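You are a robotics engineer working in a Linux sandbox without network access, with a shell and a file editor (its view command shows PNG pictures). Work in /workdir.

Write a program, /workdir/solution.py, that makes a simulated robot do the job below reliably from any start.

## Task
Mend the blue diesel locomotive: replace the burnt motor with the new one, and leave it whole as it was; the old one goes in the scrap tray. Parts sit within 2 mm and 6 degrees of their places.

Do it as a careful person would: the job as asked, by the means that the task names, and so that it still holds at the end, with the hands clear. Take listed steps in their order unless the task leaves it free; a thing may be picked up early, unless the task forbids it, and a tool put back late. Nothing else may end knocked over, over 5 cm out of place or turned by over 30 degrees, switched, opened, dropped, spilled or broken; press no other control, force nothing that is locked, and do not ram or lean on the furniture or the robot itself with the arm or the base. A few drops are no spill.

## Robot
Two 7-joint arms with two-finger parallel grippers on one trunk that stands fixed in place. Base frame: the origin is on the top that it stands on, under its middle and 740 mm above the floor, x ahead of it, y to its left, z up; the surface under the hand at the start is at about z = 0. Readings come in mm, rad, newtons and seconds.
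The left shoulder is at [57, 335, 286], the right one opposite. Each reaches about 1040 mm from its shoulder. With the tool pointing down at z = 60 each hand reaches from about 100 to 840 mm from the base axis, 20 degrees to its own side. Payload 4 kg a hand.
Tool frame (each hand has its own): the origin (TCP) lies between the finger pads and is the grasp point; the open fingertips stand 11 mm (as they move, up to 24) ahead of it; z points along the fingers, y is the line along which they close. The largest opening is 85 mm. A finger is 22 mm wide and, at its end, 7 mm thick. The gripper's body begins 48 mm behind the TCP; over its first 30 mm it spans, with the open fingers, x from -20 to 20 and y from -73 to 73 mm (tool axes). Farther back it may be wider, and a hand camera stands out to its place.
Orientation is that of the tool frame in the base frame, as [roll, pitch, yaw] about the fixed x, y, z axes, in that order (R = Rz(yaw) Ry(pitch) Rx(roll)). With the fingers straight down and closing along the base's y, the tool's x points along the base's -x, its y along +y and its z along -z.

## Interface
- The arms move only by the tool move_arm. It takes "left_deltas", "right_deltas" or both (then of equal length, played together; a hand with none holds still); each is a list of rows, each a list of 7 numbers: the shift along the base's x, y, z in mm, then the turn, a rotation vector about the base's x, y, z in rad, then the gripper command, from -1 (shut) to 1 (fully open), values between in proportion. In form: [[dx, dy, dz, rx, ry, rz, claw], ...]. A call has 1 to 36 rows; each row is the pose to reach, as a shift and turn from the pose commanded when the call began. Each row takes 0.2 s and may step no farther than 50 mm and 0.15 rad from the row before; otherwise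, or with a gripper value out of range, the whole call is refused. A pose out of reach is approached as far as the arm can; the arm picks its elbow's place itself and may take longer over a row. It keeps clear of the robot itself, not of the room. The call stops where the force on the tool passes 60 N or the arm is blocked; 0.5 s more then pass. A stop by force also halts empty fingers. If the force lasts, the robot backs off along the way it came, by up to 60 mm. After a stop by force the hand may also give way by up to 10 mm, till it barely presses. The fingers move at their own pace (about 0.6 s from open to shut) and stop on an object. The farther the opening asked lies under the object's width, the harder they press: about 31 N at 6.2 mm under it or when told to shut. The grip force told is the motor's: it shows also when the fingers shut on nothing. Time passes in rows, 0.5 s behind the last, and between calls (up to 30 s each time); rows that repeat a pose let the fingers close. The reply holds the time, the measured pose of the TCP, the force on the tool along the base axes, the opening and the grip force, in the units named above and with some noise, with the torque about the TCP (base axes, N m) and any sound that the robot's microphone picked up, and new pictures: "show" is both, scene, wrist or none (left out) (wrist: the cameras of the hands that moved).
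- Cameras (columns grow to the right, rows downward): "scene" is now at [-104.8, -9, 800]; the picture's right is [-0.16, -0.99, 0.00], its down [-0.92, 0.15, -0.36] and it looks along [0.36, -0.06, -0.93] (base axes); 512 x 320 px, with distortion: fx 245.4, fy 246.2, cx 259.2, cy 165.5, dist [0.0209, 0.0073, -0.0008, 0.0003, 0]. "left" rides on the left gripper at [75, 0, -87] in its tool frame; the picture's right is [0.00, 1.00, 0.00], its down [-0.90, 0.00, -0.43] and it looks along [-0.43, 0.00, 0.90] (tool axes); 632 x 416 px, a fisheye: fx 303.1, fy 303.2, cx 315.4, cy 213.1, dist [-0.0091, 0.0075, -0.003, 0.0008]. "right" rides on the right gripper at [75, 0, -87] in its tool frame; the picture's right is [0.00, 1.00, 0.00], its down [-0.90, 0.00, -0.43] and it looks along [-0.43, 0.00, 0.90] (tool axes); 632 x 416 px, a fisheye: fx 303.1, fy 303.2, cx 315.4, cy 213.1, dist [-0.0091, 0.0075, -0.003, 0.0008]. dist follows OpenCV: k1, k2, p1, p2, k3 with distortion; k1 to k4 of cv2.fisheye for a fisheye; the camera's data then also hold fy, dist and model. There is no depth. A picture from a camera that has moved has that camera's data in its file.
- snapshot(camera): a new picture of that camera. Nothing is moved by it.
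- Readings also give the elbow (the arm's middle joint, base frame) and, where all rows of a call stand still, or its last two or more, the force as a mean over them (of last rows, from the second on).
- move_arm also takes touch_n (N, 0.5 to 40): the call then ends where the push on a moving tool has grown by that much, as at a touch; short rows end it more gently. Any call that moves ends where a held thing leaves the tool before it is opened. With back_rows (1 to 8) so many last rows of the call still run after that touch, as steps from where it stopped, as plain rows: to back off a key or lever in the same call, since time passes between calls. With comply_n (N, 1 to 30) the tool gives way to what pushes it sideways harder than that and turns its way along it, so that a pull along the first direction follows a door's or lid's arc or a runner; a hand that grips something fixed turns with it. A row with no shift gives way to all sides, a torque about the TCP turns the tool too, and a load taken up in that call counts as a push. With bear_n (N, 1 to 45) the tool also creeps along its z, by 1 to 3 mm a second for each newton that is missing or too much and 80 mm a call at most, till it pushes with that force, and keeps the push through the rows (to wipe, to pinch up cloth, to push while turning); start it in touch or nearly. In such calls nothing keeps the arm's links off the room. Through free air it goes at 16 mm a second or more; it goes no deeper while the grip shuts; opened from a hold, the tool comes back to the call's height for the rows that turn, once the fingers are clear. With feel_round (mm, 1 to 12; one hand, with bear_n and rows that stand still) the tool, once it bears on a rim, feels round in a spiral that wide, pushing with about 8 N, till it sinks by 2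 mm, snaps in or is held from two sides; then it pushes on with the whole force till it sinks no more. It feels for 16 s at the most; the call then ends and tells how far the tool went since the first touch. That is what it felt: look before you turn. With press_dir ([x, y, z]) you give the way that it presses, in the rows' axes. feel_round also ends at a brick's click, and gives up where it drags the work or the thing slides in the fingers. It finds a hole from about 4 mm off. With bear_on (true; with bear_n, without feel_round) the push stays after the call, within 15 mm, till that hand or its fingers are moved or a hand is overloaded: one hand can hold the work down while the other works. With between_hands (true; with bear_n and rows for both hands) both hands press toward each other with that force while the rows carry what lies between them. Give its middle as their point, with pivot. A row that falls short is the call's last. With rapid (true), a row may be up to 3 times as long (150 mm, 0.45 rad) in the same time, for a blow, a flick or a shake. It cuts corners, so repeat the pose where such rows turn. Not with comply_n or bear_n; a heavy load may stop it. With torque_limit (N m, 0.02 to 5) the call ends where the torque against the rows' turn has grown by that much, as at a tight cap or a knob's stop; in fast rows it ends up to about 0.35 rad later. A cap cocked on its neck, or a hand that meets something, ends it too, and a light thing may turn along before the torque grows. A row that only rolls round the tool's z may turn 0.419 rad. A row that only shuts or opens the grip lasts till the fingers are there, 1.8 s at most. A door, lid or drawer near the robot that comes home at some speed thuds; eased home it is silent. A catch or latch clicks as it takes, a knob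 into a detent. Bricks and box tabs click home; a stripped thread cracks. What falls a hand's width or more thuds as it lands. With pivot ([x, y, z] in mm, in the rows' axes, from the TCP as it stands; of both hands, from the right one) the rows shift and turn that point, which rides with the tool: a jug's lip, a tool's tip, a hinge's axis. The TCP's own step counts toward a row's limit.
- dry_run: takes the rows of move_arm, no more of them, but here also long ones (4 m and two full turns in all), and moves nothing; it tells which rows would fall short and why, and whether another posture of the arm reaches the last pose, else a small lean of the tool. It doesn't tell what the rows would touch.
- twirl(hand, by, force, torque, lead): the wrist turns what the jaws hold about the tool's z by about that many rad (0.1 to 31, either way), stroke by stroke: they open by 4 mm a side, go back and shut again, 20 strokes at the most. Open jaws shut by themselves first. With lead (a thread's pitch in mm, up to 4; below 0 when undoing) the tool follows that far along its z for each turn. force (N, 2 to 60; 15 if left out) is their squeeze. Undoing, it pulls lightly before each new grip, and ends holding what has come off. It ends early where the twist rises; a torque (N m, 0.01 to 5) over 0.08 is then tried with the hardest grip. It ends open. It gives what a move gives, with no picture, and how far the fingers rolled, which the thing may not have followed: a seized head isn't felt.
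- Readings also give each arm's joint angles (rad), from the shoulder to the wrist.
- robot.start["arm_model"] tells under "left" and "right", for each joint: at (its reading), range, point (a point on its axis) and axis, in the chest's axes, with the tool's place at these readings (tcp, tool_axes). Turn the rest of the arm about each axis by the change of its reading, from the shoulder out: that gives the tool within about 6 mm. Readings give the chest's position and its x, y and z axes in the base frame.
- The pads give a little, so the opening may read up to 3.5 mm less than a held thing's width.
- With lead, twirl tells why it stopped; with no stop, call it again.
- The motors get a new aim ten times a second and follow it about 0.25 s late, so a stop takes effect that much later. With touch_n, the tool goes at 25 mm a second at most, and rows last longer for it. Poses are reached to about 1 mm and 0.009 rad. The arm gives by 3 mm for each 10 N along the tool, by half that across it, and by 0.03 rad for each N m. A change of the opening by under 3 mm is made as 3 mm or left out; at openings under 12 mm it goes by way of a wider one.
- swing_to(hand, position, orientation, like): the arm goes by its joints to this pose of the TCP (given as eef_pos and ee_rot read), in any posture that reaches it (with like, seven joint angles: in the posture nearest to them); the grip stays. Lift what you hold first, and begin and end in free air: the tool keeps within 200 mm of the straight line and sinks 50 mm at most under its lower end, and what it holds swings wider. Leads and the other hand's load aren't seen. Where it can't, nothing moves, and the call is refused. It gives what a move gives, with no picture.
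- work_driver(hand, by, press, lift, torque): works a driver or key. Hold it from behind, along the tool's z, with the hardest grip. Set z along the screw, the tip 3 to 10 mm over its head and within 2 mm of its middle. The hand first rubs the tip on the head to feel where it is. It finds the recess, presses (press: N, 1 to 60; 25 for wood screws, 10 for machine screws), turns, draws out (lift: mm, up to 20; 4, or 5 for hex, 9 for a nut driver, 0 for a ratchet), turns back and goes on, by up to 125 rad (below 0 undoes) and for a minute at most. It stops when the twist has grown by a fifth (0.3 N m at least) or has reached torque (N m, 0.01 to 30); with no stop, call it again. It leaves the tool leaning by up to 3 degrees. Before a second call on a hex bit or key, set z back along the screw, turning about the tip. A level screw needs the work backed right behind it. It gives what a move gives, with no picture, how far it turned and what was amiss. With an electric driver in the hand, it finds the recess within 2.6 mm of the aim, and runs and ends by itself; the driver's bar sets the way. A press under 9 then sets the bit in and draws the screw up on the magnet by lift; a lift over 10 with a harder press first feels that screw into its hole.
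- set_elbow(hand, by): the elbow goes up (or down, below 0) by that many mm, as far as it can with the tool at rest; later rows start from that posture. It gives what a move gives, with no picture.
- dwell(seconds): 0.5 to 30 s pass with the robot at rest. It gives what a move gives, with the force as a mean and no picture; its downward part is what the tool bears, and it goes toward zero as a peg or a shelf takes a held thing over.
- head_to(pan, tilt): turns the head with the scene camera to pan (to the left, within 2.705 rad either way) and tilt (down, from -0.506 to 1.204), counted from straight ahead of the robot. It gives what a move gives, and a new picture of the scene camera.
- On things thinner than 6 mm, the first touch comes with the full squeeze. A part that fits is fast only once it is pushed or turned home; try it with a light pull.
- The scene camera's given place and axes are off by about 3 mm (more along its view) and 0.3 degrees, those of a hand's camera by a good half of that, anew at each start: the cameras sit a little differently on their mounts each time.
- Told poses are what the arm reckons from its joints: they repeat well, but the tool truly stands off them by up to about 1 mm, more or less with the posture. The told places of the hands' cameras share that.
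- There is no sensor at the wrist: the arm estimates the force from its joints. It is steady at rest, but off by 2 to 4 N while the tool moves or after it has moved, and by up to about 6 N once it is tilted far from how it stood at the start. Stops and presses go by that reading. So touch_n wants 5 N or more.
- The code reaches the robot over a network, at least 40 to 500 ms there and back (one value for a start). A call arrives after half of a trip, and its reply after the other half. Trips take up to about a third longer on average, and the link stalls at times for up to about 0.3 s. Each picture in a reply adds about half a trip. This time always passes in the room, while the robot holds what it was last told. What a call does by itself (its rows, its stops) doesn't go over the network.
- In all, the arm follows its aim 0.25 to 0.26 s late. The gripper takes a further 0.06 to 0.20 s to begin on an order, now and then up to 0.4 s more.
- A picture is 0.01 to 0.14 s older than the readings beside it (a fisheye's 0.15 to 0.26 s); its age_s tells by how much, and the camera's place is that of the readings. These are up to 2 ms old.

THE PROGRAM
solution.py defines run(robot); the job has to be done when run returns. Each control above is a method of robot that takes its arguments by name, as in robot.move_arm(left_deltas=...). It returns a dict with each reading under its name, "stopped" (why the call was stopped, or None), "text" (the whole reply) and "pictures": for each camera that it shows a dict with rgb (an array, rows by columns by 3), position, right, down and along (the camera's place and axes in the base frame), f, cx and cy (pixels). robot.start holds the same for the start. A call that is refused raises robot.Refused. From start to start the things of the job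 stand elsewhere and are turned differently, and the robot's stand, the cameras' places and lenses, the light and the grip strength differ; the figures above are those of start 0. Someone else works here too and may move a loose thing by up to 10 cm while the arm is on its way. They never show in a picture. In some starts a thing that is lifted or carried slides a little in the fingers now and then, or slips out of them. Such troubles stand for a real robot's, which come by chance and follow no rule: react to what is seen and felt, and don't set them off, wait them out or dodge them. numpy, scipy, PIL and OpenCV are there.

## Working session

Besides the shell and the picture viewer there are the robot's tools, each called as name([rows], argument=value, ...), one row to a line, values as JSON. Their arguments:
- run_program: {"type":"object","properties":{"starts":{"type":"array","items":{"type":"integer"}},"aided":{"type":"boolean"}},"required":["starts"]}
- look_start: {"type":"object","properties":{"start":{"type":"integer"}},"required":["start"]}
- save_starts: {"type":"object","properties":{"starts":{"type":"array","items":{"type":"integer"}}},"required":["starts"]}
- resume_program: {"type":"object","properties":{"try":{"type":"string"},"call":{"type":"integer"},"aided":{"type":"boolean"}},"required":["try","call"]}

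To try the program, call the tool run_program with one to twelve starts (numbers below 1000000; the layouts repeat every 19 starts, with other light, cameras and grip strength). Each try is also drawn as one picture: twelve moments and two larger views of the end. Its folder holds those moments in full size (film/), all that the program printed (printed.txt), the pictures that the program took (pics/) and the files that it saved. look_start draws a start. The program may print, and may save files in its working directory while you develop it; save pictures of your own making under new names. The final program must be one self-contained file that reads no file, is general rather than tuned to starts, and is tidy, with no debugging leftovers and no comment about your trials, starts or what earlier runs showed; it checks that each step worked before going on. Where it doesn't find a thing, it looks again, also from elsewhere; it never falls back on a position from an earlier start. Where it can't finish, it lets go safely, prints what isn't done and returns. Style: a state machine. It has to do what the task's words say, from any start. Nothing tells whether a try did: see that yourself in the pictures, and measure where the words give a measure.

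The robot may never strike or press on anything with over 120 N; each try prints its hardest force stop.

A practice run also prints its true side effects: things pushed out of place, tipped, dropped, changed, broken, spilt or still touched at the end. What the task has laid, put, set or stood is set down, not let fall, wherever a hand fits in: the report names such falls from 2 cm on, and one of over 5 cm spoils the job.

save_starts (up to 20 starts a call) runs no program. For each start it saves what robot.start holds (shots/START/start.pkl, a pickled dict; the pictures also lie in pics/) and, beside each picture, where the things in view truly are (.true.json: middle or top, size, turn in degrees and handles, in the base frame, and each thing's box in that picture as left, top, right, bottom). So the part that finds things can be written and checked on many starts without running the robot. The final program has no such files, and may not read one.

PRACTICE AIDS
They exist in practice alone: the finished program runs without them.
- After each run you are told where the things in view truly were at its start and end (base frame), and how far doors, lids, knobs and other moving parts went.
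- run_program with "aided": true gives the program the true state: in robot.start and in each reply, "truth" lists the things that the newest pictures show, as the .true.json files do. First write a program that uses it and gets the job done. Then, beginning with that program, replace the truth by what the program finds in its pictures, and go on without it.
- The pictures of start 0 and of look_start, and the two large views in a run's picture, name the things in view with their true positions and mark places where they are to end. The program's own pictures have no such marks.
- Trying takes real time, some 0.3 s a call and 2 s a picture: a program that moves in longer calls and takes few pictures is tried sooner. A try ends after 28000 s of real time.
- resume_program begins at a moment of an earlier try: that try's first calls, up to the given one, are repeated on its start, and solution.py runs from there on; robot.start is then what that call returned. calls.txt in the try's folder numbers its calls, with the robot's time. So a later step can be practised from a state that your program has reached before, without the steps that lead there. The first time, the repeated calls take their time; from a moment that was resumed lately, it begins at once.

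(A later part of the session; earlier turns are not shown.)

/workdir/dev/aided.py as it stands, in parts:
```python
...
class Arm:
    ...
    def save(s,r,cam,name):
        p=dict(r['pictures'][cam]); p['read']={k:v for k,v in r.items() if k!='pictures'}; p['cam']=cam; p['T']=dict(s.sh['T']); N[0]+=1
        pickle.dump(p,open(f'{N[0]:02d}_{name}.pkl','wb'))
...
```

```bash
cd /workdir; for s in 204 206 210; do ls runs/027_start$s/pics | grep png | sed -n 17,22p | tr '\n' ' '; echo; done; grep -n "burnt" runs/010_start2/log.txt | cut -c1-200 | head -8; grep -n "claw\|squeeze" runs/010_start2/solution.py | head -8 | cut -c1-160; python3 - <<'EOF'
import cv2,glob,numpy as np
rows=[]
for s in (204,206,210):
    fs=sorted(glob.glob(f'runs/027_start{s}/pics/*.png'))[17:20]
    rows.append(np.hstack([cv2.resize(cv2.imread(f),(474,312),interpolation=cv2.INTER_AREA) for f in fs]))
cv2.imwrite('m.png',np.vstack(rows))
EOF
```

```text
044_right.png 049_right.png 050_right.png 052_right.png 054_right.png 056_right.png 
053_left.png 055_left.png 060_left.png 061_left.png 064_left.png 065_left.png 
046_right.png 053_right.png 054_right.png 056_right.png 058_right.png 064_right.png 
16:right gripped burnt motor 72.2 20.0 40.6 [-0.6, 1.7, 0.2] elbow [324.1, -250.0, 604.0] [0.318, 0.723, -0.654, 1.937, 0.663, 0.71, 0.058]
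17:touch burnt motor 82.7 dz 0.10000000000000142 [1.3, -0.2, -1.3] stopped in row 8 (right hand): the force on the tool changed
18:placed {'name': 'burnt motor', 'centre': [367.0, 191.0, 12.0], 'size': [71.0, 20.0, 16.0], 'yaw': -103.0, 'tilt': 0, 'foot_top_z': [4.0, 20.0]}
```

View /workdir/m.png

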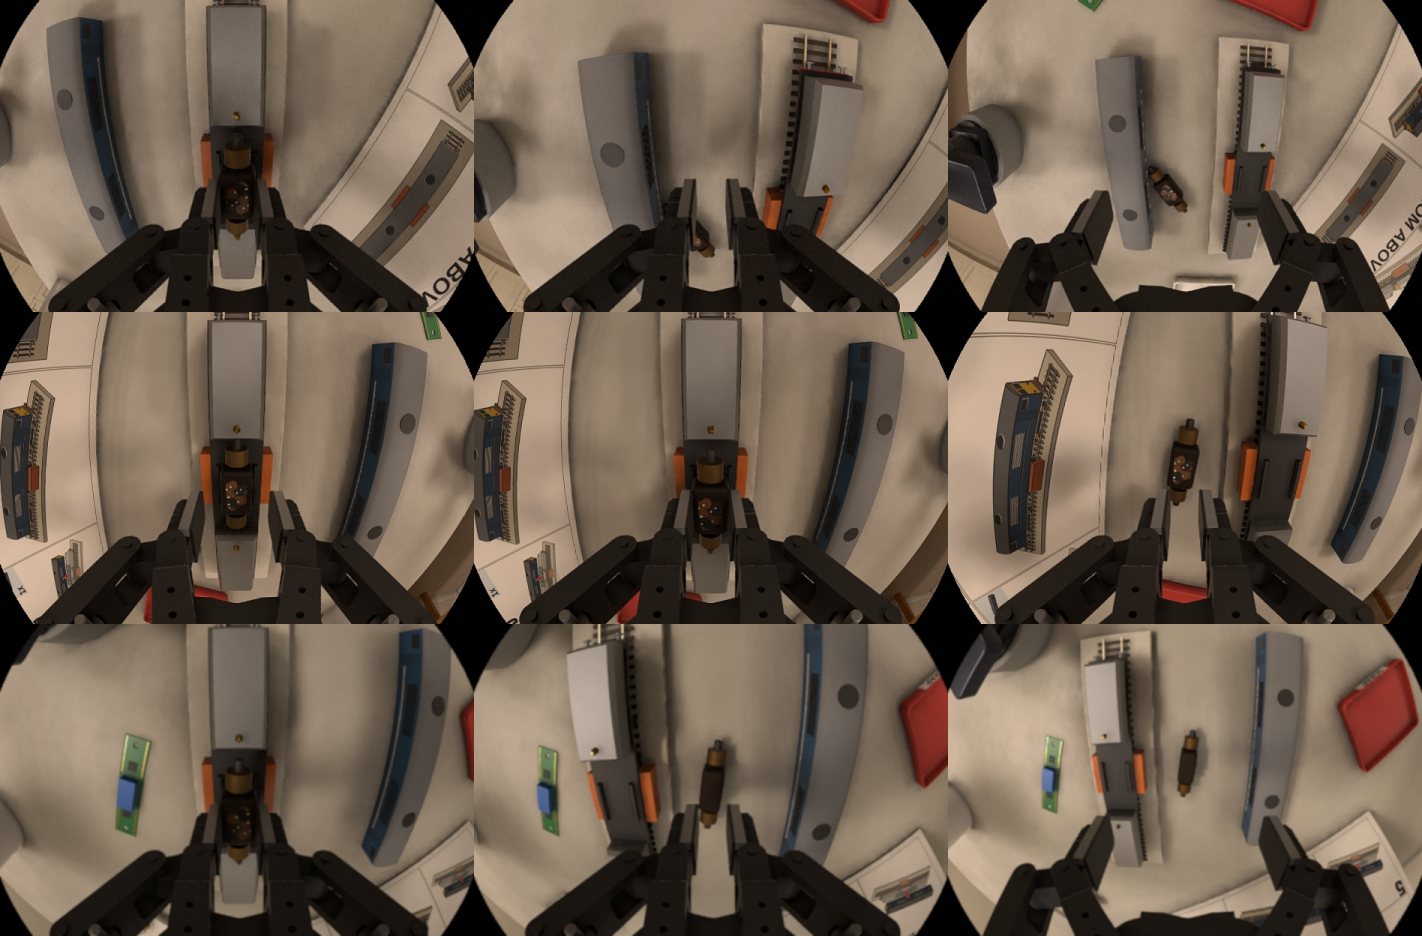

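```bash
cd /workdir && wc -l solution.py && md5sum solution.py && grep -n -i -E "open\(|pickle|truth|aided|imwrite|\.save\(|start [0-9]|trial|debug" solution.py; python3 -m py_compile solution.py && echo compiled; ls
```

```text
1195 solution.py
07735b2b8dafec501ad1fef67d75fe84  solution.py
305:            trials = np.zeros((41 * 41, 6))
306:            trials[:, freedoms] = grid(-20, 21, -20, 21, 1).reshape(-1, 2) / 20 * width * doubt[freedoms]
307:            index = np.clip(np.rint((trials @ slopes.T - offsets[0]) / 0.2).astype(int), 0, len(offsets) - 1)
309:            change = trials[(sums * (1 - 0.01 * (((trials + total) / doubt) ** 2).sum(1))).argmax()]
compiled
__pycache__
dev
m.png
pics
runs
shots
solution.py
start0
summ.py
```

run_program(starts=[212,213,214,215,216,217,218,219,220,221,222,223])

```text
start 212: the program ran to its end; ended at 244 s after 112 calls; force stops 0; side effects: none; picture: runs/028_start212/film.png
truly, at the start (base frame, mm): service stand middle [266.0, -56.0, 12.0], turned -104.0 degrees; new motor middle [268.0, -347.0, 12.0], turned -74.0 degrees; diesel chassis middle [266.0, -56.0, 33.0], turned -104.0 degrees; locomotive body middle [266.0, -56.0, 47.0], turned -104.0 degrees; diesel scrap top [265.0, 217.0, 4.0], turned -62.0 degrees; locomotive leaflet middle [519.0, -33.0, 133.0], turned -104.0 degrees; spares tray middle [268.0, -347.0, 8.0], turned -74.0 degrees
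truly, at the end (base frame, mm): service stand middle [266.0, -56.0, 12.0], turned -104.0 degrees; new motor middle [266.0, -55.0, 37.0], turned -104.0 degrees; diesel chassis middle [266.0, -56.0, 33.0], turned -104.0 degrees; locomotive body middle [266.0, -56.0, 47.0], turned -104.0 degrees; burnt motor middle [269.0, 223.0, 12.0], turned -63.0 degrees; diesel scrap top [265.0, 217.0, 4.0], turned -62.0 degrees; green t-shirt middle [265.0, 594.0, 34.0], its own corners (two of the hem, then the upper outer ends) [[243.0, 564.0, 1.0], [253.0, 622.0, 1.0], [233.0, 689.0, 1.0], [309.0, 544.0, 1.0]], the middle of its top edge [270.0, 629.0, 60.0], 18% lying open; red t-shirt middle [24.0, 616.0, 34.0], its own corners (two of the hem, then the upper outer ends) [[46.0, 646.0, 1.0], [37.0, 588.0, 1.0], [56.0, 521.0, 1.0], [-19.0, 666.0, 1.0]], the middle of its top edge [20.0, 581.0, 60.0], 17% lying open; spares tray middle [268.0, -347.0, 8.0], turned -74.0 degrees
The body is aside.
The circuit board is aside.
The burnt motor is in the scrap tray.
The new motor is in its place.
The circuit board is in its place.
The body is in its place.
The locomotive is mended.

start 213: the program ran to its end; ended at 193 s after 104 calls; force stops 0; side effects: none; picture: runs/028_start213/film.png
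truly, at the start (base frame, mm): service stand middle [269.0, 7.0, 12.0], turned -99.0 degrees; new motor middle [311.0, -250.0, 12.0], turned -93.0 degrees; diesel chassis middle [269.0, 7.0, 33.0], turned -99.0 degrees; locomotive body middle [269.0, 7.0, 47.0], turned -99.0 degrees; diesel scrap top [280.0, 240.0, 4.0], turned -95.0 degrees; locomotive leaflet middle [507.0, 14.0, 133.0], turned -97.0 degrees; scrap tray middle [280.0, 240.0, 8.0], turned -95.0 degrees; spares tray middle [311.0, -250.0, 8.0], turned -93.0 degrees
truly, at the end (base frame, mm): service stand middle [268.0, 7.0, 12.0], turned -99.0 degrees; new motor middle [269.0, 8.0, 37.0], turned -99.0 degrees; diesel chassis middle [268.0, 7.0, 33.0], turned -99.0 degrees; locomotive body middle [268.0, 7.0, 47.0], turned -99.0 degrees; burnt motor middle [283.0, 245.0, 12.0], turned -96.0 degrees; diesel scrap top [280.0, 241.0, 4.0], turned -95.0 degrees; green t-shirt middle [315.0, 644.0, 34.0], its own corners (two of the hem, then the upper outer ends) [[293.0, 614.0, 1.0], [303.0, 672.0, 1.0], [283.0, 739.0, 1.0], [359.0, 594.0, 1.0]], the middle of its top edge [320.0, 679.0, 60.0], 18% lying open; red t-shirt middle [74.0, 666.0, 34.0], its own corners (two of the hem, then the upper outer ends) [[96.0, 696.0, 1.0], [87.0, 638.0, 1.0], [106.0, 571.0, 1.0], [31.0, 716.0, 1.0]], the middle of its top edge [70.0, 631.0, 60.0], 17% lying open
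The body is aside.
The circuit board is aside.
The burnt motor is in the scrap tray.
The new motor is in its place.
The circuit board is in its place.
The body is in its place.
The locomotive is mended.

start 214: the program ran to its end; ended at 200 s after 105 calls; force stops 0; side effects: none; picture: runs/028_start214/film.png
truly, at the start (base frame, mm): service stand middle [273.0, 7.0, 12.0], turned -85.0 degrees; new motor middle [221.0, -264.0, 12.0], turned -108.0 degrees; diesel chassis middle [273.0, 7.0, 33.0], turned -85.0 degrees; locomotive body middle [273.0, 7.0, 47.0], turned -85.0 degrees; diesel scrap top [207.0, 238.0, 4.0], turned -77.0 degrees; locomotive leaflet middle [452.0, 14.0, 133.0], turned -96.0 degrees; scrap tray middle [207.0, 238.0, 8.0], turned -77.0 degrees; spares tray middle [221.0, -264.0, 8.0], turned -108.0 degrees
truly, at the end (base frame, mm): service stand middle [273.0, 7.0, 12.0], turned -85.0 degrees; diesel chassis middle [273.0, 7.0, 33.0], turned -85.0 degrees; locomotive body middle [273.0, 7.0, 47.0], turned -85.0 degrees; burnt motor middle [207.0, 239.0, 12.0], turned -77.0 degrees; diesel scrap top [207.0, 238.0, 4.0], turned -77.0 degrees; green t-shirt middle [215.0, 644.0, 34.0], its own corners (two of the hem, then the upper outer ends) [[193.0, 614.0, 1.0], [203.0, 672.0, 1.0], [183.0, 739.0, 1.0], [259.0, 594.0, 1.0]], the middle of its top edge [220.0, 679.0, 60.0], 18% lying open; red t-shirt middle [-25.0, 666.0, 34.0], its own corners (two of the hem, then the upper outer ends) [[-3.0, 696.0, 1.0], [-13.0, 638.0, 1.0], [7.0, 571.0, 1.0], [-69.0, 716.0, 1.0]], the middle of its top edge [-30.0, 631.0, 60.0], 17% lying open; spares tray middle [221.0, -264.0, 8.0], turned -108.0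 degrees
The body is aside.
The circuit board is aside.
The burnt motor is in the scrap tray.
The new motor is in its place.
The circuit board is in its place.
The body is in its place.
The locomotive is mended.

start 215: the program ran to its end; ended at 221 s after 99 calls; force stops 0; side effects: none; picture: runs/028_start215/film.png
truly, at the start (base frame, mm): service stand middle [248.0, 20.0, 12.0], turned -128.0 degrees; new motor middle [318.0, -287.0, 12.0], turned -76.0 degrees; diesel chassis middle [248.0, 20.0, 33.0], turned -128.0 degrees; locomotive body middle [248.0, 20.0, 47.0], turned -128.0 degrees; diesel scrap top [313.0, 261.0, 4.0], turned -94.0 degrees; locomotive leaflet middle [567.0, 46.0, 133.0], turned -76.0 degrees; spares tray middle [318.0, -287.0, 8.0], turned -76.0 degrees; scrap tray middle [313.0, 261.0, 8.0], turned -94.0 degrees
truly, at the end (base frame, mm): service stand middle [248.0, 21.0, 12.0], turned -128.0 degrees; new motor middle [248.0, 21.0, 37.0], turned -128.0 degrees; diesel chassis middle [248.0, 21.0, 33.0], turned -128.0 degrees; locomotive body middle [248.0, 21.0, 47.0], turned -128.0 degrees; burnt motor middle [315.0, 264.0, 12.0], turned -96.0 degrees; diesel scrap top [313.0, 261.0, 4.0], turned -94.0 degrees; green t-shirt middle [315.0, 644.0, 34.0], its own corners (two of the hem, then the upper outer ends) [[293.0, 614.0, 1.0], [303.0, 672.0, 1.0], [283.0, 739.0, 1.0], [359.0, 594.0, 1.0]], the middle of its top edge [320.0, 679.0, 60.0], 18% lying open; red t-shirt middle [75.0, 666.0, 34.0], its own corners (two of the hem, then the upper outer ends) [[97.0, 696.0, 1.0], [87.0, 638.0, 1.0], [107.0, 571.0, 1.0], [31.0, 716.0, 1.0]], the middle of its top edge [70.0, 631.0,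 60.0], 17% lying open; spares tray middle [318.0, -287.0, 8.0], turned -76.0 degrees; scrap tray middle [313.0, 261.0, 8.0], turned -94.0 degrees
The body is aside.
The circuit board is aside.
The burnt motor is in the scrap tray.
The new motor is in its place.
The circuit board is in its place.
The body is in its place.
The locomotive is mended.

start 216: the program ran to its end; ended at 212 s after 113 calls; force stops 0; side effects: none; picture: runs/028_start216/film.png
truly, at the start (base frame, mm): service stand middle [321.0, -9.0, 12.0], turned -94.0 degrees; new motor middle [270.0, -250.0, 12.0], turned -90.0 degrees; diesel chassis middle [321.0, -9.0, 33.0], turned -94.0 degrees; locomotive body middle [321.0, -9.0, 47.0], turned -94.0 degrees; diesel scrap top [310.0, 233.0, 4.0], turned -94.0 degrees; locomotive leaflet middle [520.0, 14.0, 133.0], turned -100.0 degrees; scrap tray middle [310.0, 233.0, 8.0], turned -94.0 degrees; spares tray middle [270.0, -250.0, 8.0], turned -90.0 degrees
truly, at the end (base frame, mm): service stand middle [321.0, -9.0, 12.0], turned -94.0 degrees; new motor middle [321.0, -9.0, 37.0], turned -94.0 degrees; diesel chassis middle [321.0, -9.0, 33.0], turned -94.0 degrees; locomotive body middle [321.0, -9.0, 47.0], turned -94.0 degrees; burnt motor middle [306.0, 230.0, 12.0], turned -96.0 degrees; diesel scrap top [310.0, 233.0, 4.0], turned -94.0 degrees; green t-shirt middle [265.0, 644.0, 34.0], its own corners (two of the hem, then the upper outer ends) [[243.0, 614.0, 1.0], [253.0, 672.0, 1.0], [233.0, 739.0, 1.0], [309.0, 594.0, 1.0]], the middle of its top edge [270.0, 679.0, 60.0], 18% lying open; red t-shirt middle [24.0, 666.0, 34.0], its own corners (two of the hem, then the upper outer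 ends) [[46.0, 696.0, 1.0], [37.0, 638.0, 1.0], [56.0, 571.0, 1.0], [-19.0, 716.0, 1.0]], the middle of its top edge [20.0, 631.0, 60.0], 17% lying open; spares tray middle [270.0, -250.0, 8.0], turned -90.0 degrees
The body is aside.
The circuit board is aside.
The burnt motor is in the scrap tray.
The new motor is in its place.
The circuit board is in its place.
The body is in its place.
The locomotive is mended.

start 217: the program ran to its end; ended at 212 s after 110 calls; force stops 0; side effects: none; picture: runs/028_start217/film.png
truly, at the start (base frame, mm): service stand middle [239.0, -62.0, 12.0], turned -80.0 degrees; new motor middle [219.0, -317.0, 12.0], turned -84.0 degrees; diesel chassis middle [239.0, -62.0, 33.0], turned -80.0 degrees; locomotive body middle [239.0, -62.0, 47.0], turned -80.0 degrees; diesel scrap top [230.0, 202.0, 4.0], turned -110.0 degrees; locomotive leaflet middle [465.0, -39.0, 133.0], turned -102.0 degrees; spares tray middle [219.0, -317.0, 8.0], turned -84.0 degrees
truly, at the end (base frame, mm): service stand middle [239.0, -62.0, 12.0], turned -80.0 degrees; diesel chassis middle [239.0, -62.0, 33.0], turned -80.0 degrees; locomotive body middle [239.0, -62.0, 47.0], turned -80.0 degrees; burnt motor middle [231.0, 202.0, 12.0], turned -111.0 degrees; diesel scrap top [230.0, 202.0, 4.0], turned -110.0 degrees; green t-shirt middle [215.0, 594.0, 34.0], its own corners (two of the hem, then the upper outer ends) [[193.0, 564.0, 1.0], [203.0, 622.0, 1.0], [183.0, 689.0, 1.0], [259.0, 544.0, 1.0]], the middle of its top edge [220.0, 629.0, 60.0], 18% lying open; red t-shirt middle [-26.0, 616.0, 34.0], its own corners (two of the hem, then the upper outer ends) [[-4.0, 646.0, 1.0], [-13.0, 588.0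, 1.0], [6.0, 521.0, 1.0], [-69.0, 666.0, 1.0]], the middle of its top edge [-30.0, 581.0, 60.0], 17% lying open; spares tray middle [219.0, -317.0, 8.0], turned -84.0 degrees
The body is aside.
The circuit board is aside.
The burnt motor is in the scrap tray.
The new motor is in its place.
Setback: the circuit board doesn't show clearly from close by.
The circuit board is in its place.
The body is in its place.
The locomotive is mended.

start 218: the program ran to its end; ended at 185 s after 105 calls; force stops 0; side effects: none; picture: runs/028_start218/film.png
truly, at the start (base frame, mm): service stand middle [289.0, 19.0, 12.0], turned -142.0 degrees; new motor middle [317.0, -255.0, 12.0], turned -91.0 degrees; diesel chassis middle [289.0, 19.0, 33.0], turned -142.0 degrees; locomotive body middle [289.0, 19.0, 47.0], turned -142.0 degrees; diesel scrap top [317.0, 278.0, 4.0], turned -80.0 degrees; locomotive leaflet middle [569.0, 14.0, 133.0], turned -93.0 degrees; spares tray middle [317.0, -255.0, 8.0], turned -91.0 degrees; scrap tray middle [317.0, 278.0, 8.0], turned -80.0 degrees
truly, at the end (base frame, mm): service stand middle [289.0, 19.0, 12.0], turned -142.0 degrees; new motor middle [290.0, 19.0, 37.0], turned -142.0 degrees; diesel chassis middle [289.0, 19.0, 33.0], turned -142.0 degrees; locomotive body middle [289.0, 19.0, 47.0], turned -142.0 degrees; burnt motor middle [324.0, 284.0, 12.0], turned -78.0 degrees; diesel scrap top [317.0, 278.0, 4.0], turned -80.0 degrees; green t-shirt middle [315.0, 644.0, 34.0], its own corners (two of the hem, then the upper outer ends) [[293.0, 614.0, 1.0], [303.0, 672.0, 1.0], [283.0, 739.0, 1.0], [359.0, 594.0, 1.0]], the middle of its top edge [320.0, 679.0, 60.0], 18% lying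 open; red t-shirt middle [75.0, 666.0, 34.0], its own corners (two of the hem, then the upper outer ends) [[97.0, 696.0, 1.0], [87.0, 638.0, 1.0], [107.0, 571.0, 1.0], [31.0, 716.0, 1.0]], the middle of its top edge [70.0, 631.0, 60.0], 17% lying open; scrap tray middle [317.0, 278.0, 8.0], turned -80.0 degrees; spares tray middle [317.0, -255.0, 8.0], turned -91.0 degrees
The body is aside.
The circuit board is aside.
The burnt motor is in the scrap tray.
The new motor is in its place.
The circuit board is in its place.
The body is in its place.
The locomotive is mended.

start 219: the program ran to its end; ended at 237 s after 105 calls; force stops 0; side effects: none; picture: runs/028_start219/film.png
truly, at the start (base frame, mm): service stand middle [216.0, 53.0, 12.0], turned -109.0 degrees; new motor middle [220.0, -200.0, 12.0], turned -90.0 degrees; diesel chassis middle [216.0, 53.0, 33.0], turned -109.0 degrees; locomotive body middle [216.0, 53.0, 47.0], turned -109.0 degrees; diesel scrap top [271.0, 299.0, 4.0], turned -95.0 degrees; locomotive leaflet middle [456.0, 23.0, 133.0], turned -92.0 degrees; spares tray middle [220.0, -200.0, 8.0], turned -90.0 degrees; scrap tray middle [271.0, 299.0, 8.0], turned -95.0 degrees
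truly, at the end (base frame, mm): service stand middle [216.0, 53.0, 12.0], turned -109.0 degrees; diesel chassis middle [216.0, 53.0, 33.0], turned -109.0 degrees; circuit board middle [216.0, 53.0, 52.0], turned -109.0 degrees; locomotive body middle [216.0, 53.0, 47.0], turned -109.0 degrees; burnt motor middle [280.0, 302.0, 12.0], turned -96.0 degrees; diesel scrap top [271.0, 300.0, 4.0], turned -95.0 degrees; green t-shirt middle [215.0, 694.0, 34.0], its own corners (two of the hem, then the upper outer ends) [[193.0, 664.0, 1.0], [203.0, 722.0, 1.0], [183.0, 789.0, 1.0], [259.0, 644.0, 1.0]], the middle of its top edge [220.0, 729.0, 60.0], 18% lying open; red t-shirt middle [-25.0, 716.0, 34.0], its own corners (two of the hem, then the upper outer ends) [[-3.0, 746.0, 1.0], [-13.0, 688.0, 1.0], [7.0, 621.0, 1.0], [-69.0, 766.0, 1.0]], the middle of its top edge [-30.0, 681.0, 60.0], 17% lying open; scrap tray middle [271.0, 300.0, 8.0], turned -95.0 degrees
The body is aside.
The circuit board is aside.
The burnt motor is in the scrap tray.
The new motor is in its place.
The circuit board is in its place.
The body is in its place.
The locomotive is mended.

start 220: the program ran to its end; ended at 241 s after 103 calls; force stops 0; side effects: none; picture: runs/028_start220/film.png
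truly, at the start (base frame, mm): service stand middle [290.0, 0.0, 12.0], turned -72.0 degrees; new motor middle [266.0, -246.0, 12.0], turned -97.0 degrees; diesel chassis middle [290.0, 0.0, 33.0], turned -72.0 degrees; locomotive body middle [290.0, 0.0, 47.0], turned -72.0 degrees; diesel scrap top [215.0, 241.0, 4.0], turned -97.0 degrees; locomotive leaflet middle [509.0, 8.0, 133.0], turned -81.0 degrees; spares tray middle [266.0, -246.0, 8.0], turned -97.0 degrees; scrap tray middle [215.0, 241.0, 8.0], turned -97.0 degrees
truly, at the end (base frame, mm): service stand middle [290.0, 0.0, 12.0], turned -72.0 degrees; diesel chassis middle [290.0, 0.0, 33.0], turned -72.0 degrees; locomotive body middle [290.0, 0.0, 47.0], turned -72.0 degrees; burnt motor middle [216.0, 244.0, 12.0], turned -97.0 degrees; diesel scrap top [215.0, 241.0, 4.0], turned -97.0 degrees; green t-shirt middle [265.0, 644.0, 34.0], its own corners (two of the hem, then the upper outer ends) [[243.0, 614.0, 1.0], [253.0, 672.0, 1.0], [233.0, 739.0, 1.0], [309.0, 594.0, 1.0]], the middle of its top edge [270.0, 679.0, 60.0], 18% lying open; red t-shirt middle [25.0, 666.0, 34.0], its own corners (two of the hem, then the upper outer ends) [[47.0, 696.0, 1.0], [37.0, 638.0, 1.0], [57.0, 571.0, 1.0], [-19.0, 716.0, 1.0]], the middle of its top edge [20.0, 631.0, 60.0], 17% lying open; spares tray middle [266.0, -246.0, 8.0], turned -97.0 degrees
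The body is aside.
The circuit board is aside.
The burnt motor is in the scrap tray.
The new motor is in its place.
The circuit board is in its place.
The body is in its place.
The locomotive is mended.

start 221: the program ran to its end; ended at 226 s after 109 calls; force stops 0; side effects: none; picture: runs/028_start221/film.png
truly, at the start (base frame, mm): service stand middle [143.0, 64.0, 12.0], turned -109.0 degrees; new motor middle [211.0, -198.0, 12.0], turned -91.0 degrees; diesel chassis middle [143.0, 64.0, 33.0], turned -109.0 degrees; locomotive body middle [143.0, 64.0, 47.0], turned -109.0 degrees; diesel scrap top [213.0, 317.0, 4.0], turned -93.0 degrees; locomotive leaflet middle [411.0, 83.0, 133.0], turned -86.0 degrees; spares tray middle [211.0, -198.0, 8.0], turned -91.0 degrees; green t-shirt middle [215.0, 694.0, 34.0], its own corners (two of the hem, then the upper outer ends) [[193.0, 664.0, 1.0], [203.0, 722.0, 1.0], [183.0, 789.0, 1.0], [259.0, 644.0, 1.0]], the middle of its top edge [220.0, 729.0, 60.0], 18% lying open
truly, at the end (base frame, mm): service stand middle [143.0, 64.0, 12.0], turned -109.0 degrees; locomotive body middle [143.0, 64.0, 47.0], turned -109.0 degrees; burnt motor middle [214.0, 318.0, 12.0], turned -96.0 degrees; diesel scrap top [213.0, 317.0, 4.0], turned -93.0 degrees; green t-shirt middle [215.0, 694.0, 34.0], its own corners (two of the hem, then the upper outer ends) [[193.0, 664.0, 1.0], [203.0, 722.0, 1.0], [183.0, 789.0, 1.0], [259.0, 644.0, 1.0]], the middle of its top edge [220.0, 729.0, 60.0], 18% lying open; red t-shirt middle [-25.0, 716.0, 34.0], its own corners (two of the hem, then the upper outer ends) [[-3.0, 746.0, 1.0], [-13.0, 688.0, 1.0], [7.0, 621.0, 1.0], [-69.0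, 766.0, 1.0]], the middle of its top edge [-30.0, 681.0, 60.0], 17% lying open; scrap tray middle [213.0, 317.0, 8.0], turned -93.0 degrees
The body is aside.
The circuit board is aside.
The burnt motor is in the scrap tray.
The new motor is in its place.
The circuit board is in its place.
The body is in its place.
The locomotive is mended.

start 222: the program ran to its end; ended at 262 s after 110 calls; force stops 0; side effects: none; picture: runs/028_start222/film.png
truly, at the start (base frame, mm): service stand middle [186.0, 31.0, 12.0], turned -48.0 degrees; new motor middle [215.0, -253.0, 12.0], turned -67.0 degrees; diesel chassis middle [186.0, 31.0, 33.0], turned -48.0 degrees; locomotive body middle [186.0, 31.0, 47.0], turned -48.0 degrees; diesel scrap top [237.0, 280.0, 4.0], turned -100.0 degrees; locomotive leaflet middle [420.0, 60.0, 133.0], turned -91.0 degrees; scrap tray middle [237.0, 280.0, 8.0], turned -100.0 degrees; spares tray middle [215.0, -253.0, 8.0], turned -67.0 degrees
truly, at the end (base frame, mm): service stand middle [186.0, 31.0, 12.0], turned -48.0 degrees; diesel chassis middle [186.0, 31.0, 33.0], turned -48.0 degrees; circuit board middle [186.0, 31.0, 52.0], turned -48.0 degrees; locomotive body middle [186.0, 31.0, 47.0], turned -48.0 degrees; burnt motor middle [238.0, 285.0, 12.0], turned -99.0 degrees; diesel scrap top [237.0, 281.0, 4.0], turned -100.0 degrees; green t-shirt middle [215.0, 644.0, 34.0], its own corners (two of the hem, then the upper outer ends) [[193.0, 614.0, 1.0], [203.0, 672.0, 1.0], [183.0, 739.0, 1.0], [259.0, 594.0, 1.0]], the middle of its top edge [220.0, 679.0, 60.0], 18% lying open; red t-shirt middle [-26.0, 666.0, 34.0], its own corners (two of the hem, then the upper outer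 ends) [[-4.0, 696.0, 1.0], [-13.0, 638.0, 1.0], [6.0, 571.0, 1.0], [-69.0, 716.0, 1.0]], the middle of its top edge [-30.0, 631.0, 60.0], 17% lying open; scrap tray middle [237.0, 281.0, 8.0], turned -100.0 degrees; spares tray middle [215.0, -253.0, 8.0], turned -67.0 degrees
The body is aside.
The circuit board is aside.
The burnt motor is in the scrap tray.
The new motor is in its place.
The circuit board is in its place.
The body is in its place.
The locomotive is mended.

start 223: the program ran to its end; ended at 219 s after 100 calls; force stops 0; side effects: none; picture: runs/028_start223/film.png
truly, at the start (base frame, mm): service stand middle [320.0, 12.0, 12.0], turned -81.0 degrees; new motor middle [322.0, -257.0, 12.0], turned -87.0 degrees; diesel chassis middle [320.0, 12.0, 33.0], turned -81.0 degrees; locomotive body middle [320.0, 12.0, 47.0], turned -81.0 degrees; diesel scrap top [308.0, 237.0, 4.0], turned -98.0 degrees; locomotive leaflet middle [552.0, 117.0, 133.0], turned -108.0 degrees; spares tray middle [322.0, -257.0, 8.0], turned -87.0 degrees; scrap tray middle [308.0, 237.0, 8.0], turned -98.0 degrees
truly, at the end (base frame, mm): service stand middle [320.0, 12.0, 12.0], turned -81.0 degrees; new motor middle [320.0, 12.0, 37.0], turned -81.0 degrees; diesel chassis middle [320.0, 12.0, 33.0], turned -81.0 degrees; locomotive body middle [320.0, 12.0, 47.0], turned -81.0 degrees; burnt motor middle [316.0, 243.0, 12.0], turned -96.0 degrees; diesel scrap top [308.0, 237.0, 4.0], turned -98.0 degrees; green t-shirt middle [315.0, 644.0, 34.0], its own corners (two of the hem, then the upper outer ends) [[293.0, 614.0, 1.0], [303.0, 672.0, 1.0], [283.0, 739.0, 1.0], [359.0, 594.0, 1.0]], the middle of its top edge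 [320.0, 679.0, 60.0], 18% lying open; red t-shirt middle [74.0, 666.0, 34.0], its own corners (two of the hem, then the upper outer ends) [[96.0, 696.0, 1.0], [87.0, 638.0, 1.0], [106.0, 571.0, 1.0], [31.0, 716.0, 1.0]], the middle of its top edge [70.0, 631.0, 60.0], 17% lying open; spares tray middle [322.0, -257.0, 8.0], turned -87.0 degrees
The body is aside.
The circuit board is aside.
The burnt motor is in the scrap tray.
The new motor is in its place.
The circuit board is in its place.
The body is in its place.
The locomotive is mended.
```

View /workdir/runs/028_start217/film.png

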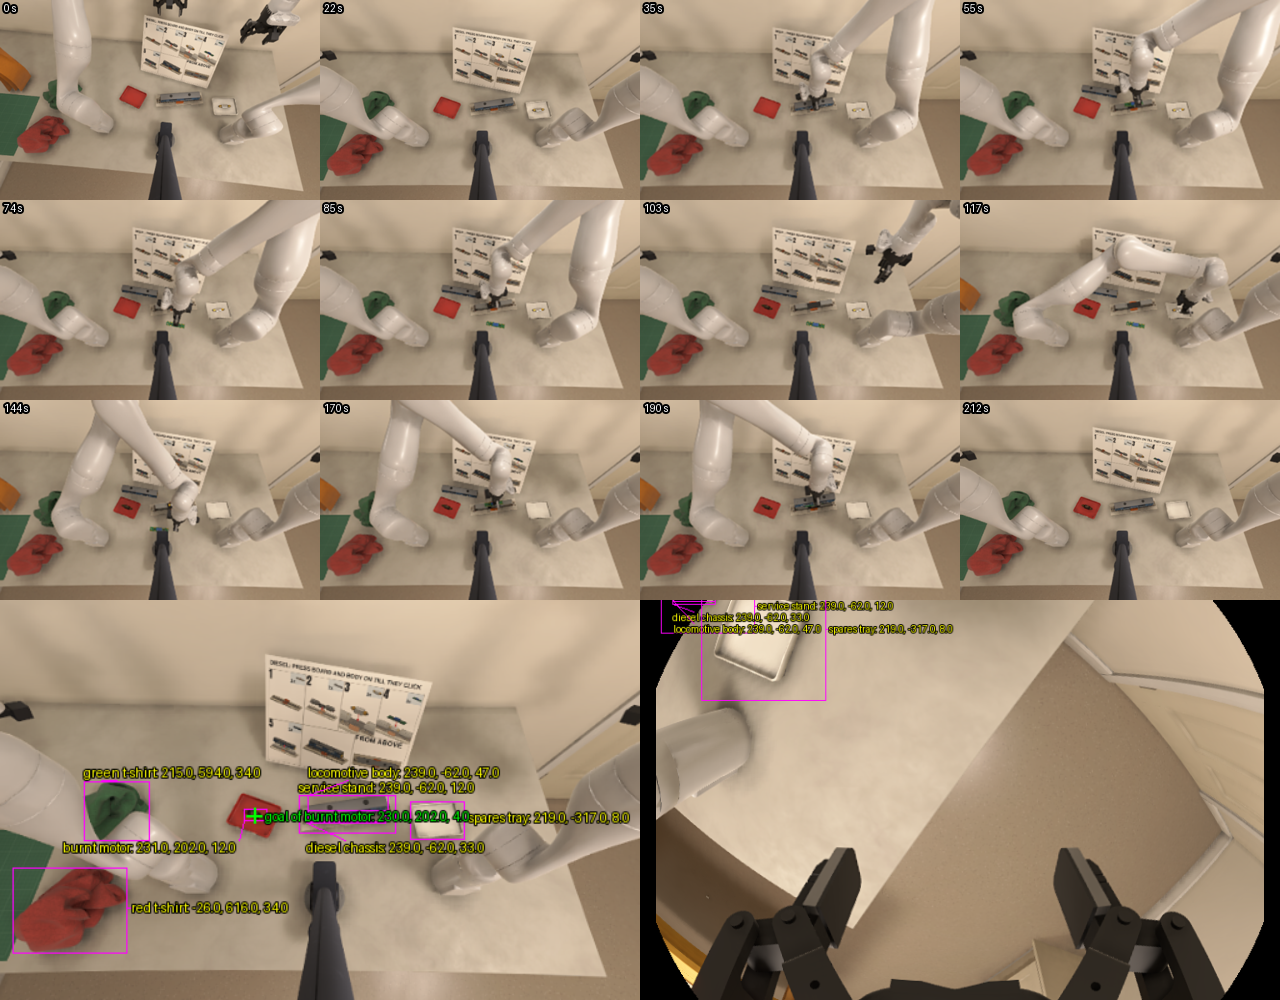

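View /workdir/runs/028_start221/film.png

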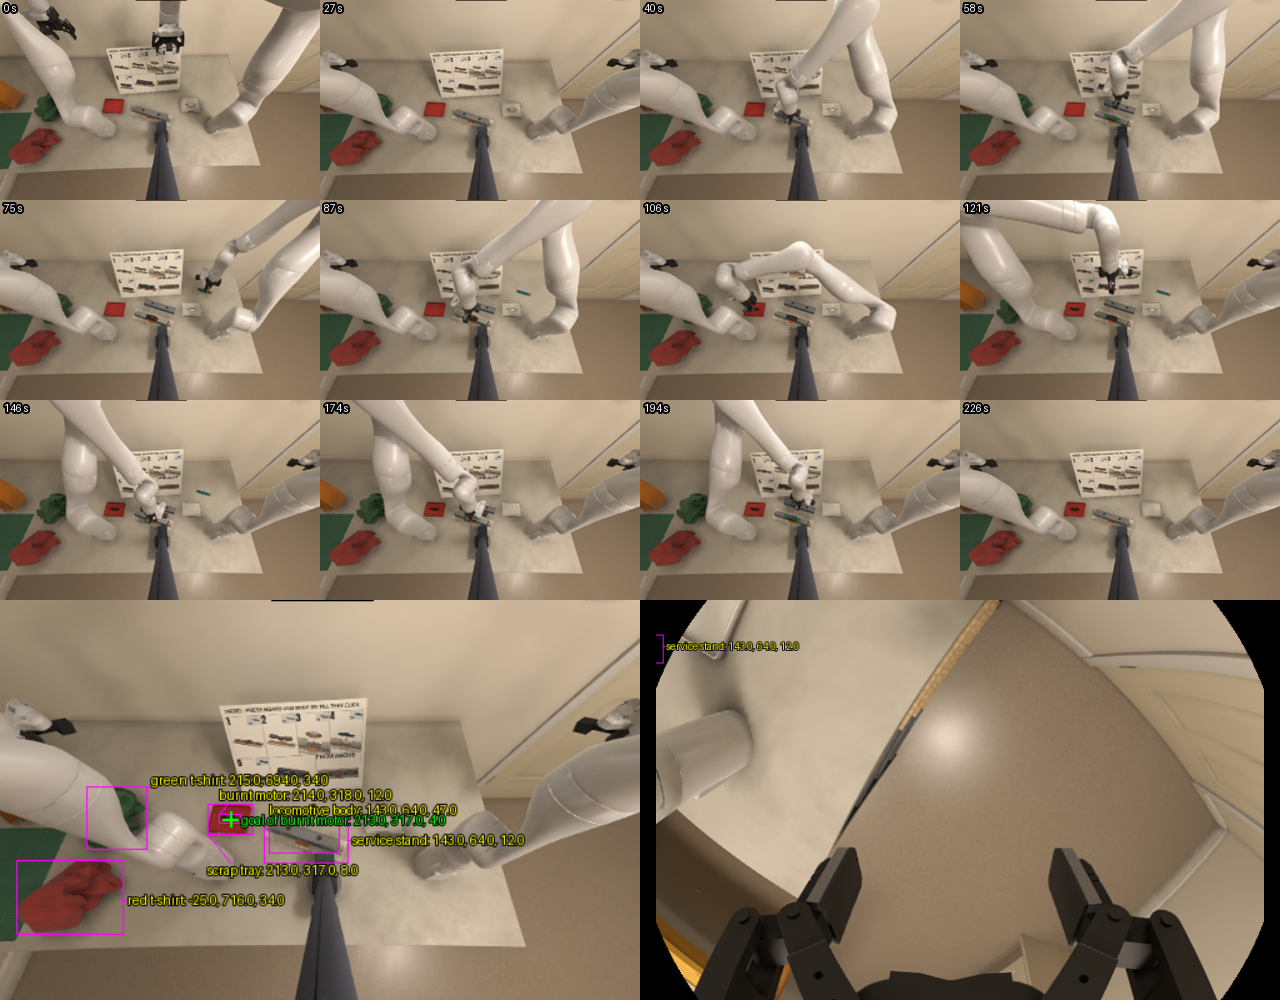

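```bash
cd /workdir && ls runs/028_start217 && ls runs/028_start217/pics | head -60 && for s in 212 213 214 215 216 217 218 219 220 221 222 223; do echo "$s clicks: $(grep -c -i click runs/028_start$s/calls.txt) thud: $(grep -c -i thud runs/028_start$s/calls.txt) setbacks: $(grep -c -i setback runs/028_start$s/printed.txt)"; done; head -c 1200 runs/028_start217/calls.txt; echo; grep -H -i setback runs/027_start*/printed.txt
```

```text
calls.txt
film
film.png
pics
printed.txt
solution.py
000_left.json
000_left.png
000_right.json
000_right.png
000_scene.json
000_scene.png
009_scene.json
009_scene.png
010_right.json
010_right.png
011_right.json
011_right.png
013_right.json
013_right.png
020_right.json
020_right.png
021_right.json
021_right.png
028_right.json
028_right.png
029_right.json
029_right.png
031_right.json
031_right.png
036_right.json
036_right.png
037_right.json
037_right.png
043_right.json
043_right.png
045_right.json
045_right.png
046_right.json
046_right.png
052_right.json
052_right.png
054_right.json
054_right.png
061_right.json
061_right.png
065_left.json
065_left.png
067_left.json
067_left.png
068_left.json
068_left.png
074_left.json
074_left.png
075_left.json
075_left.png
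078_left.json
078_left.png
085_left.json
085_left.png
086_left.json
086_left.png
087_left.json
087_left.png
090_left.json
090_left.png
212 clicks: 0 thud: 0 setbacks: 0
213 clicks: 0 thud: 0 setbacks: 0
214 clicks: 0 thud: 0 setbacks: 0
215 clicks: 0 thud: 0 setbacks: 0
216 clicks: 0 thud: 0 setbacks: 0
217 clicks: 0 thud: 0 setbacks: 1
218 clicks: 0 thud: 0 setbacks: 0
219 clicks: 0 thud: 0 setbacks: 0
220 clicks: 0 thud: 0 setbacks: 0
221 clicks: 0 thud: 0 setbacks: 0
222 clicks: 0 thud: 0 setbacks: 0
223 clicks: 0 thud: 0 setbacks: 0
1 1.8 s move_arm
2 3.0 s move_arm
3 10.6 s swing_to
4 12.9 s move_arm
5 15.8 s move_arm
6 20.7 s swing_to
7 21.8 s head_to
8 26.7 s move_arm
9 29.0 s move_arm
10 30.5 s move_arm
11 31.6 s move_arm
12 32.6 s move_arm
13 34.8 s move_arm
14 36.2 s move_arm
15 37.8 s move_arm
16 39.6 s move_arm
17 43.2 s move_arm
18 47.7 s move_arm
19 48.9 s move_arm
20 50.3 s move_arm
21 51.1 s move_arm
22 52.3 s move_arm
23 55.3 s move_arm
24 56.8 s move_arm
25 58.4 s move_arm
26 59.8 s move_arm
27 61.2 s move_arm
28 62.4 s move_arm
29 65.0 s move_arm
30 69.0 s move_arm
31 70.5 s move_arm
32 71.5 s move_arm
33 72.5 s move_arm
34 74.1 s move_arm
35 76.3 s move_arm
36 78.0 s move_arm
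37 79.1 s move_arm
38 80.7 s move_arm
39 82.3 s move_arm
40 83.7 s move_arm
41 84.9 s move_arm
42 90.3 s move_arm
43 93.3 s move_arm
44 94.5 s move_arm
45 95.5 s move_arm
46 96.5 s move_arm
47 97.7 s move_arm
48 102.6 s move_arm
49 105.7 s swing_to
50 109.9 s move_arm
51 114.0 s move_arm
52 115.7 s move_arm
53 116.8 s move_arm
54 118.4 s move_arm
55 119.8 s move_arm
56 121.2 s move_arm
57 122.6 s move_arm
58 127.7 s move_arm
59 129.1 s move_arm
60 130.3 s move_arm
61 131.4 s move_arm
62 134.2 s move_arm
63 135.4 s move_arm
runs/027_start204/printed.txt:Setback: the burnt motor slipped out of the fingers.
runs/027_start204/printed.txt:Setback: the body leaves no room to take the burnt motor.
runs/027_start206/printed.txt:Setback: the burnt motor slipped out of the fingers.
runs/027_start210/printed.txt:Setback: the burnt motor slipped out of the fingers.
```

```bash
cd /workdir && for s in 214 217 219 220 221 222; do echo $s $(ls runs/028_start$s/pics/*.png | xargs -n1 basename | sed 's/.png//' | tail -16); done
python3 - <<'E'
import glob,os
from PIL import Image, ImageDraw
fs=sorted(glob.glob('/workdir/runs/028_start217/pics/*.png'))
fs=[f for f in fs if int(os.path.basename(f)[:3])>=65]
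W,H=420,277
M=Image.new('RGB',(W*4,H*((len(fs)+3)//4)))
for i,f in enumerate(fs):
    im=Image.open(f).convert('RGB').resize((W,H)); ImageDraw.Draw(im).text((4,4),os.path.basename(f),fill=(255,0,0))
    M.paste(im,(i%4*W,i//4*H))
M.save('/workdir/dev/m217.png')
E
```

```text
214 074_left 076_left 078_left 084_left 086_left 087_left 092_left 093_left 096_left 103_left 105_left 106_left 113_left 114_left 116_left 129_left
217 085_left 086_left 087_left 090_left 091_left 092_left 097_left 098_left 101_left 110_left 111_left 112_left 117_left 118_left 121_left 134_left
219 074_left 077_left 084_left 085_left 087_left 091_left 093_left 095_left 104_left 108_right 110_right 111_right 116_right 117_right 119_right 130_right
220 074_left 076_left 079_left 088_left 089_left 091_left 095_left 097_left 099_left 108_left 109_left 111_left 115_left 117_left 119_left 129_left
221 074_left 075_left 078_left 087_left 088_left 090_left 095_left 097_left 099_left 110_left 112_left 113_left 118_left 119_left 121_left 133_left
222 078_left 081_left 090_left 091_left 093_left 099_left 100_left 102_left 110_left 114_right 115_right 117_right 121_right 122_right 125_right 136_right
```

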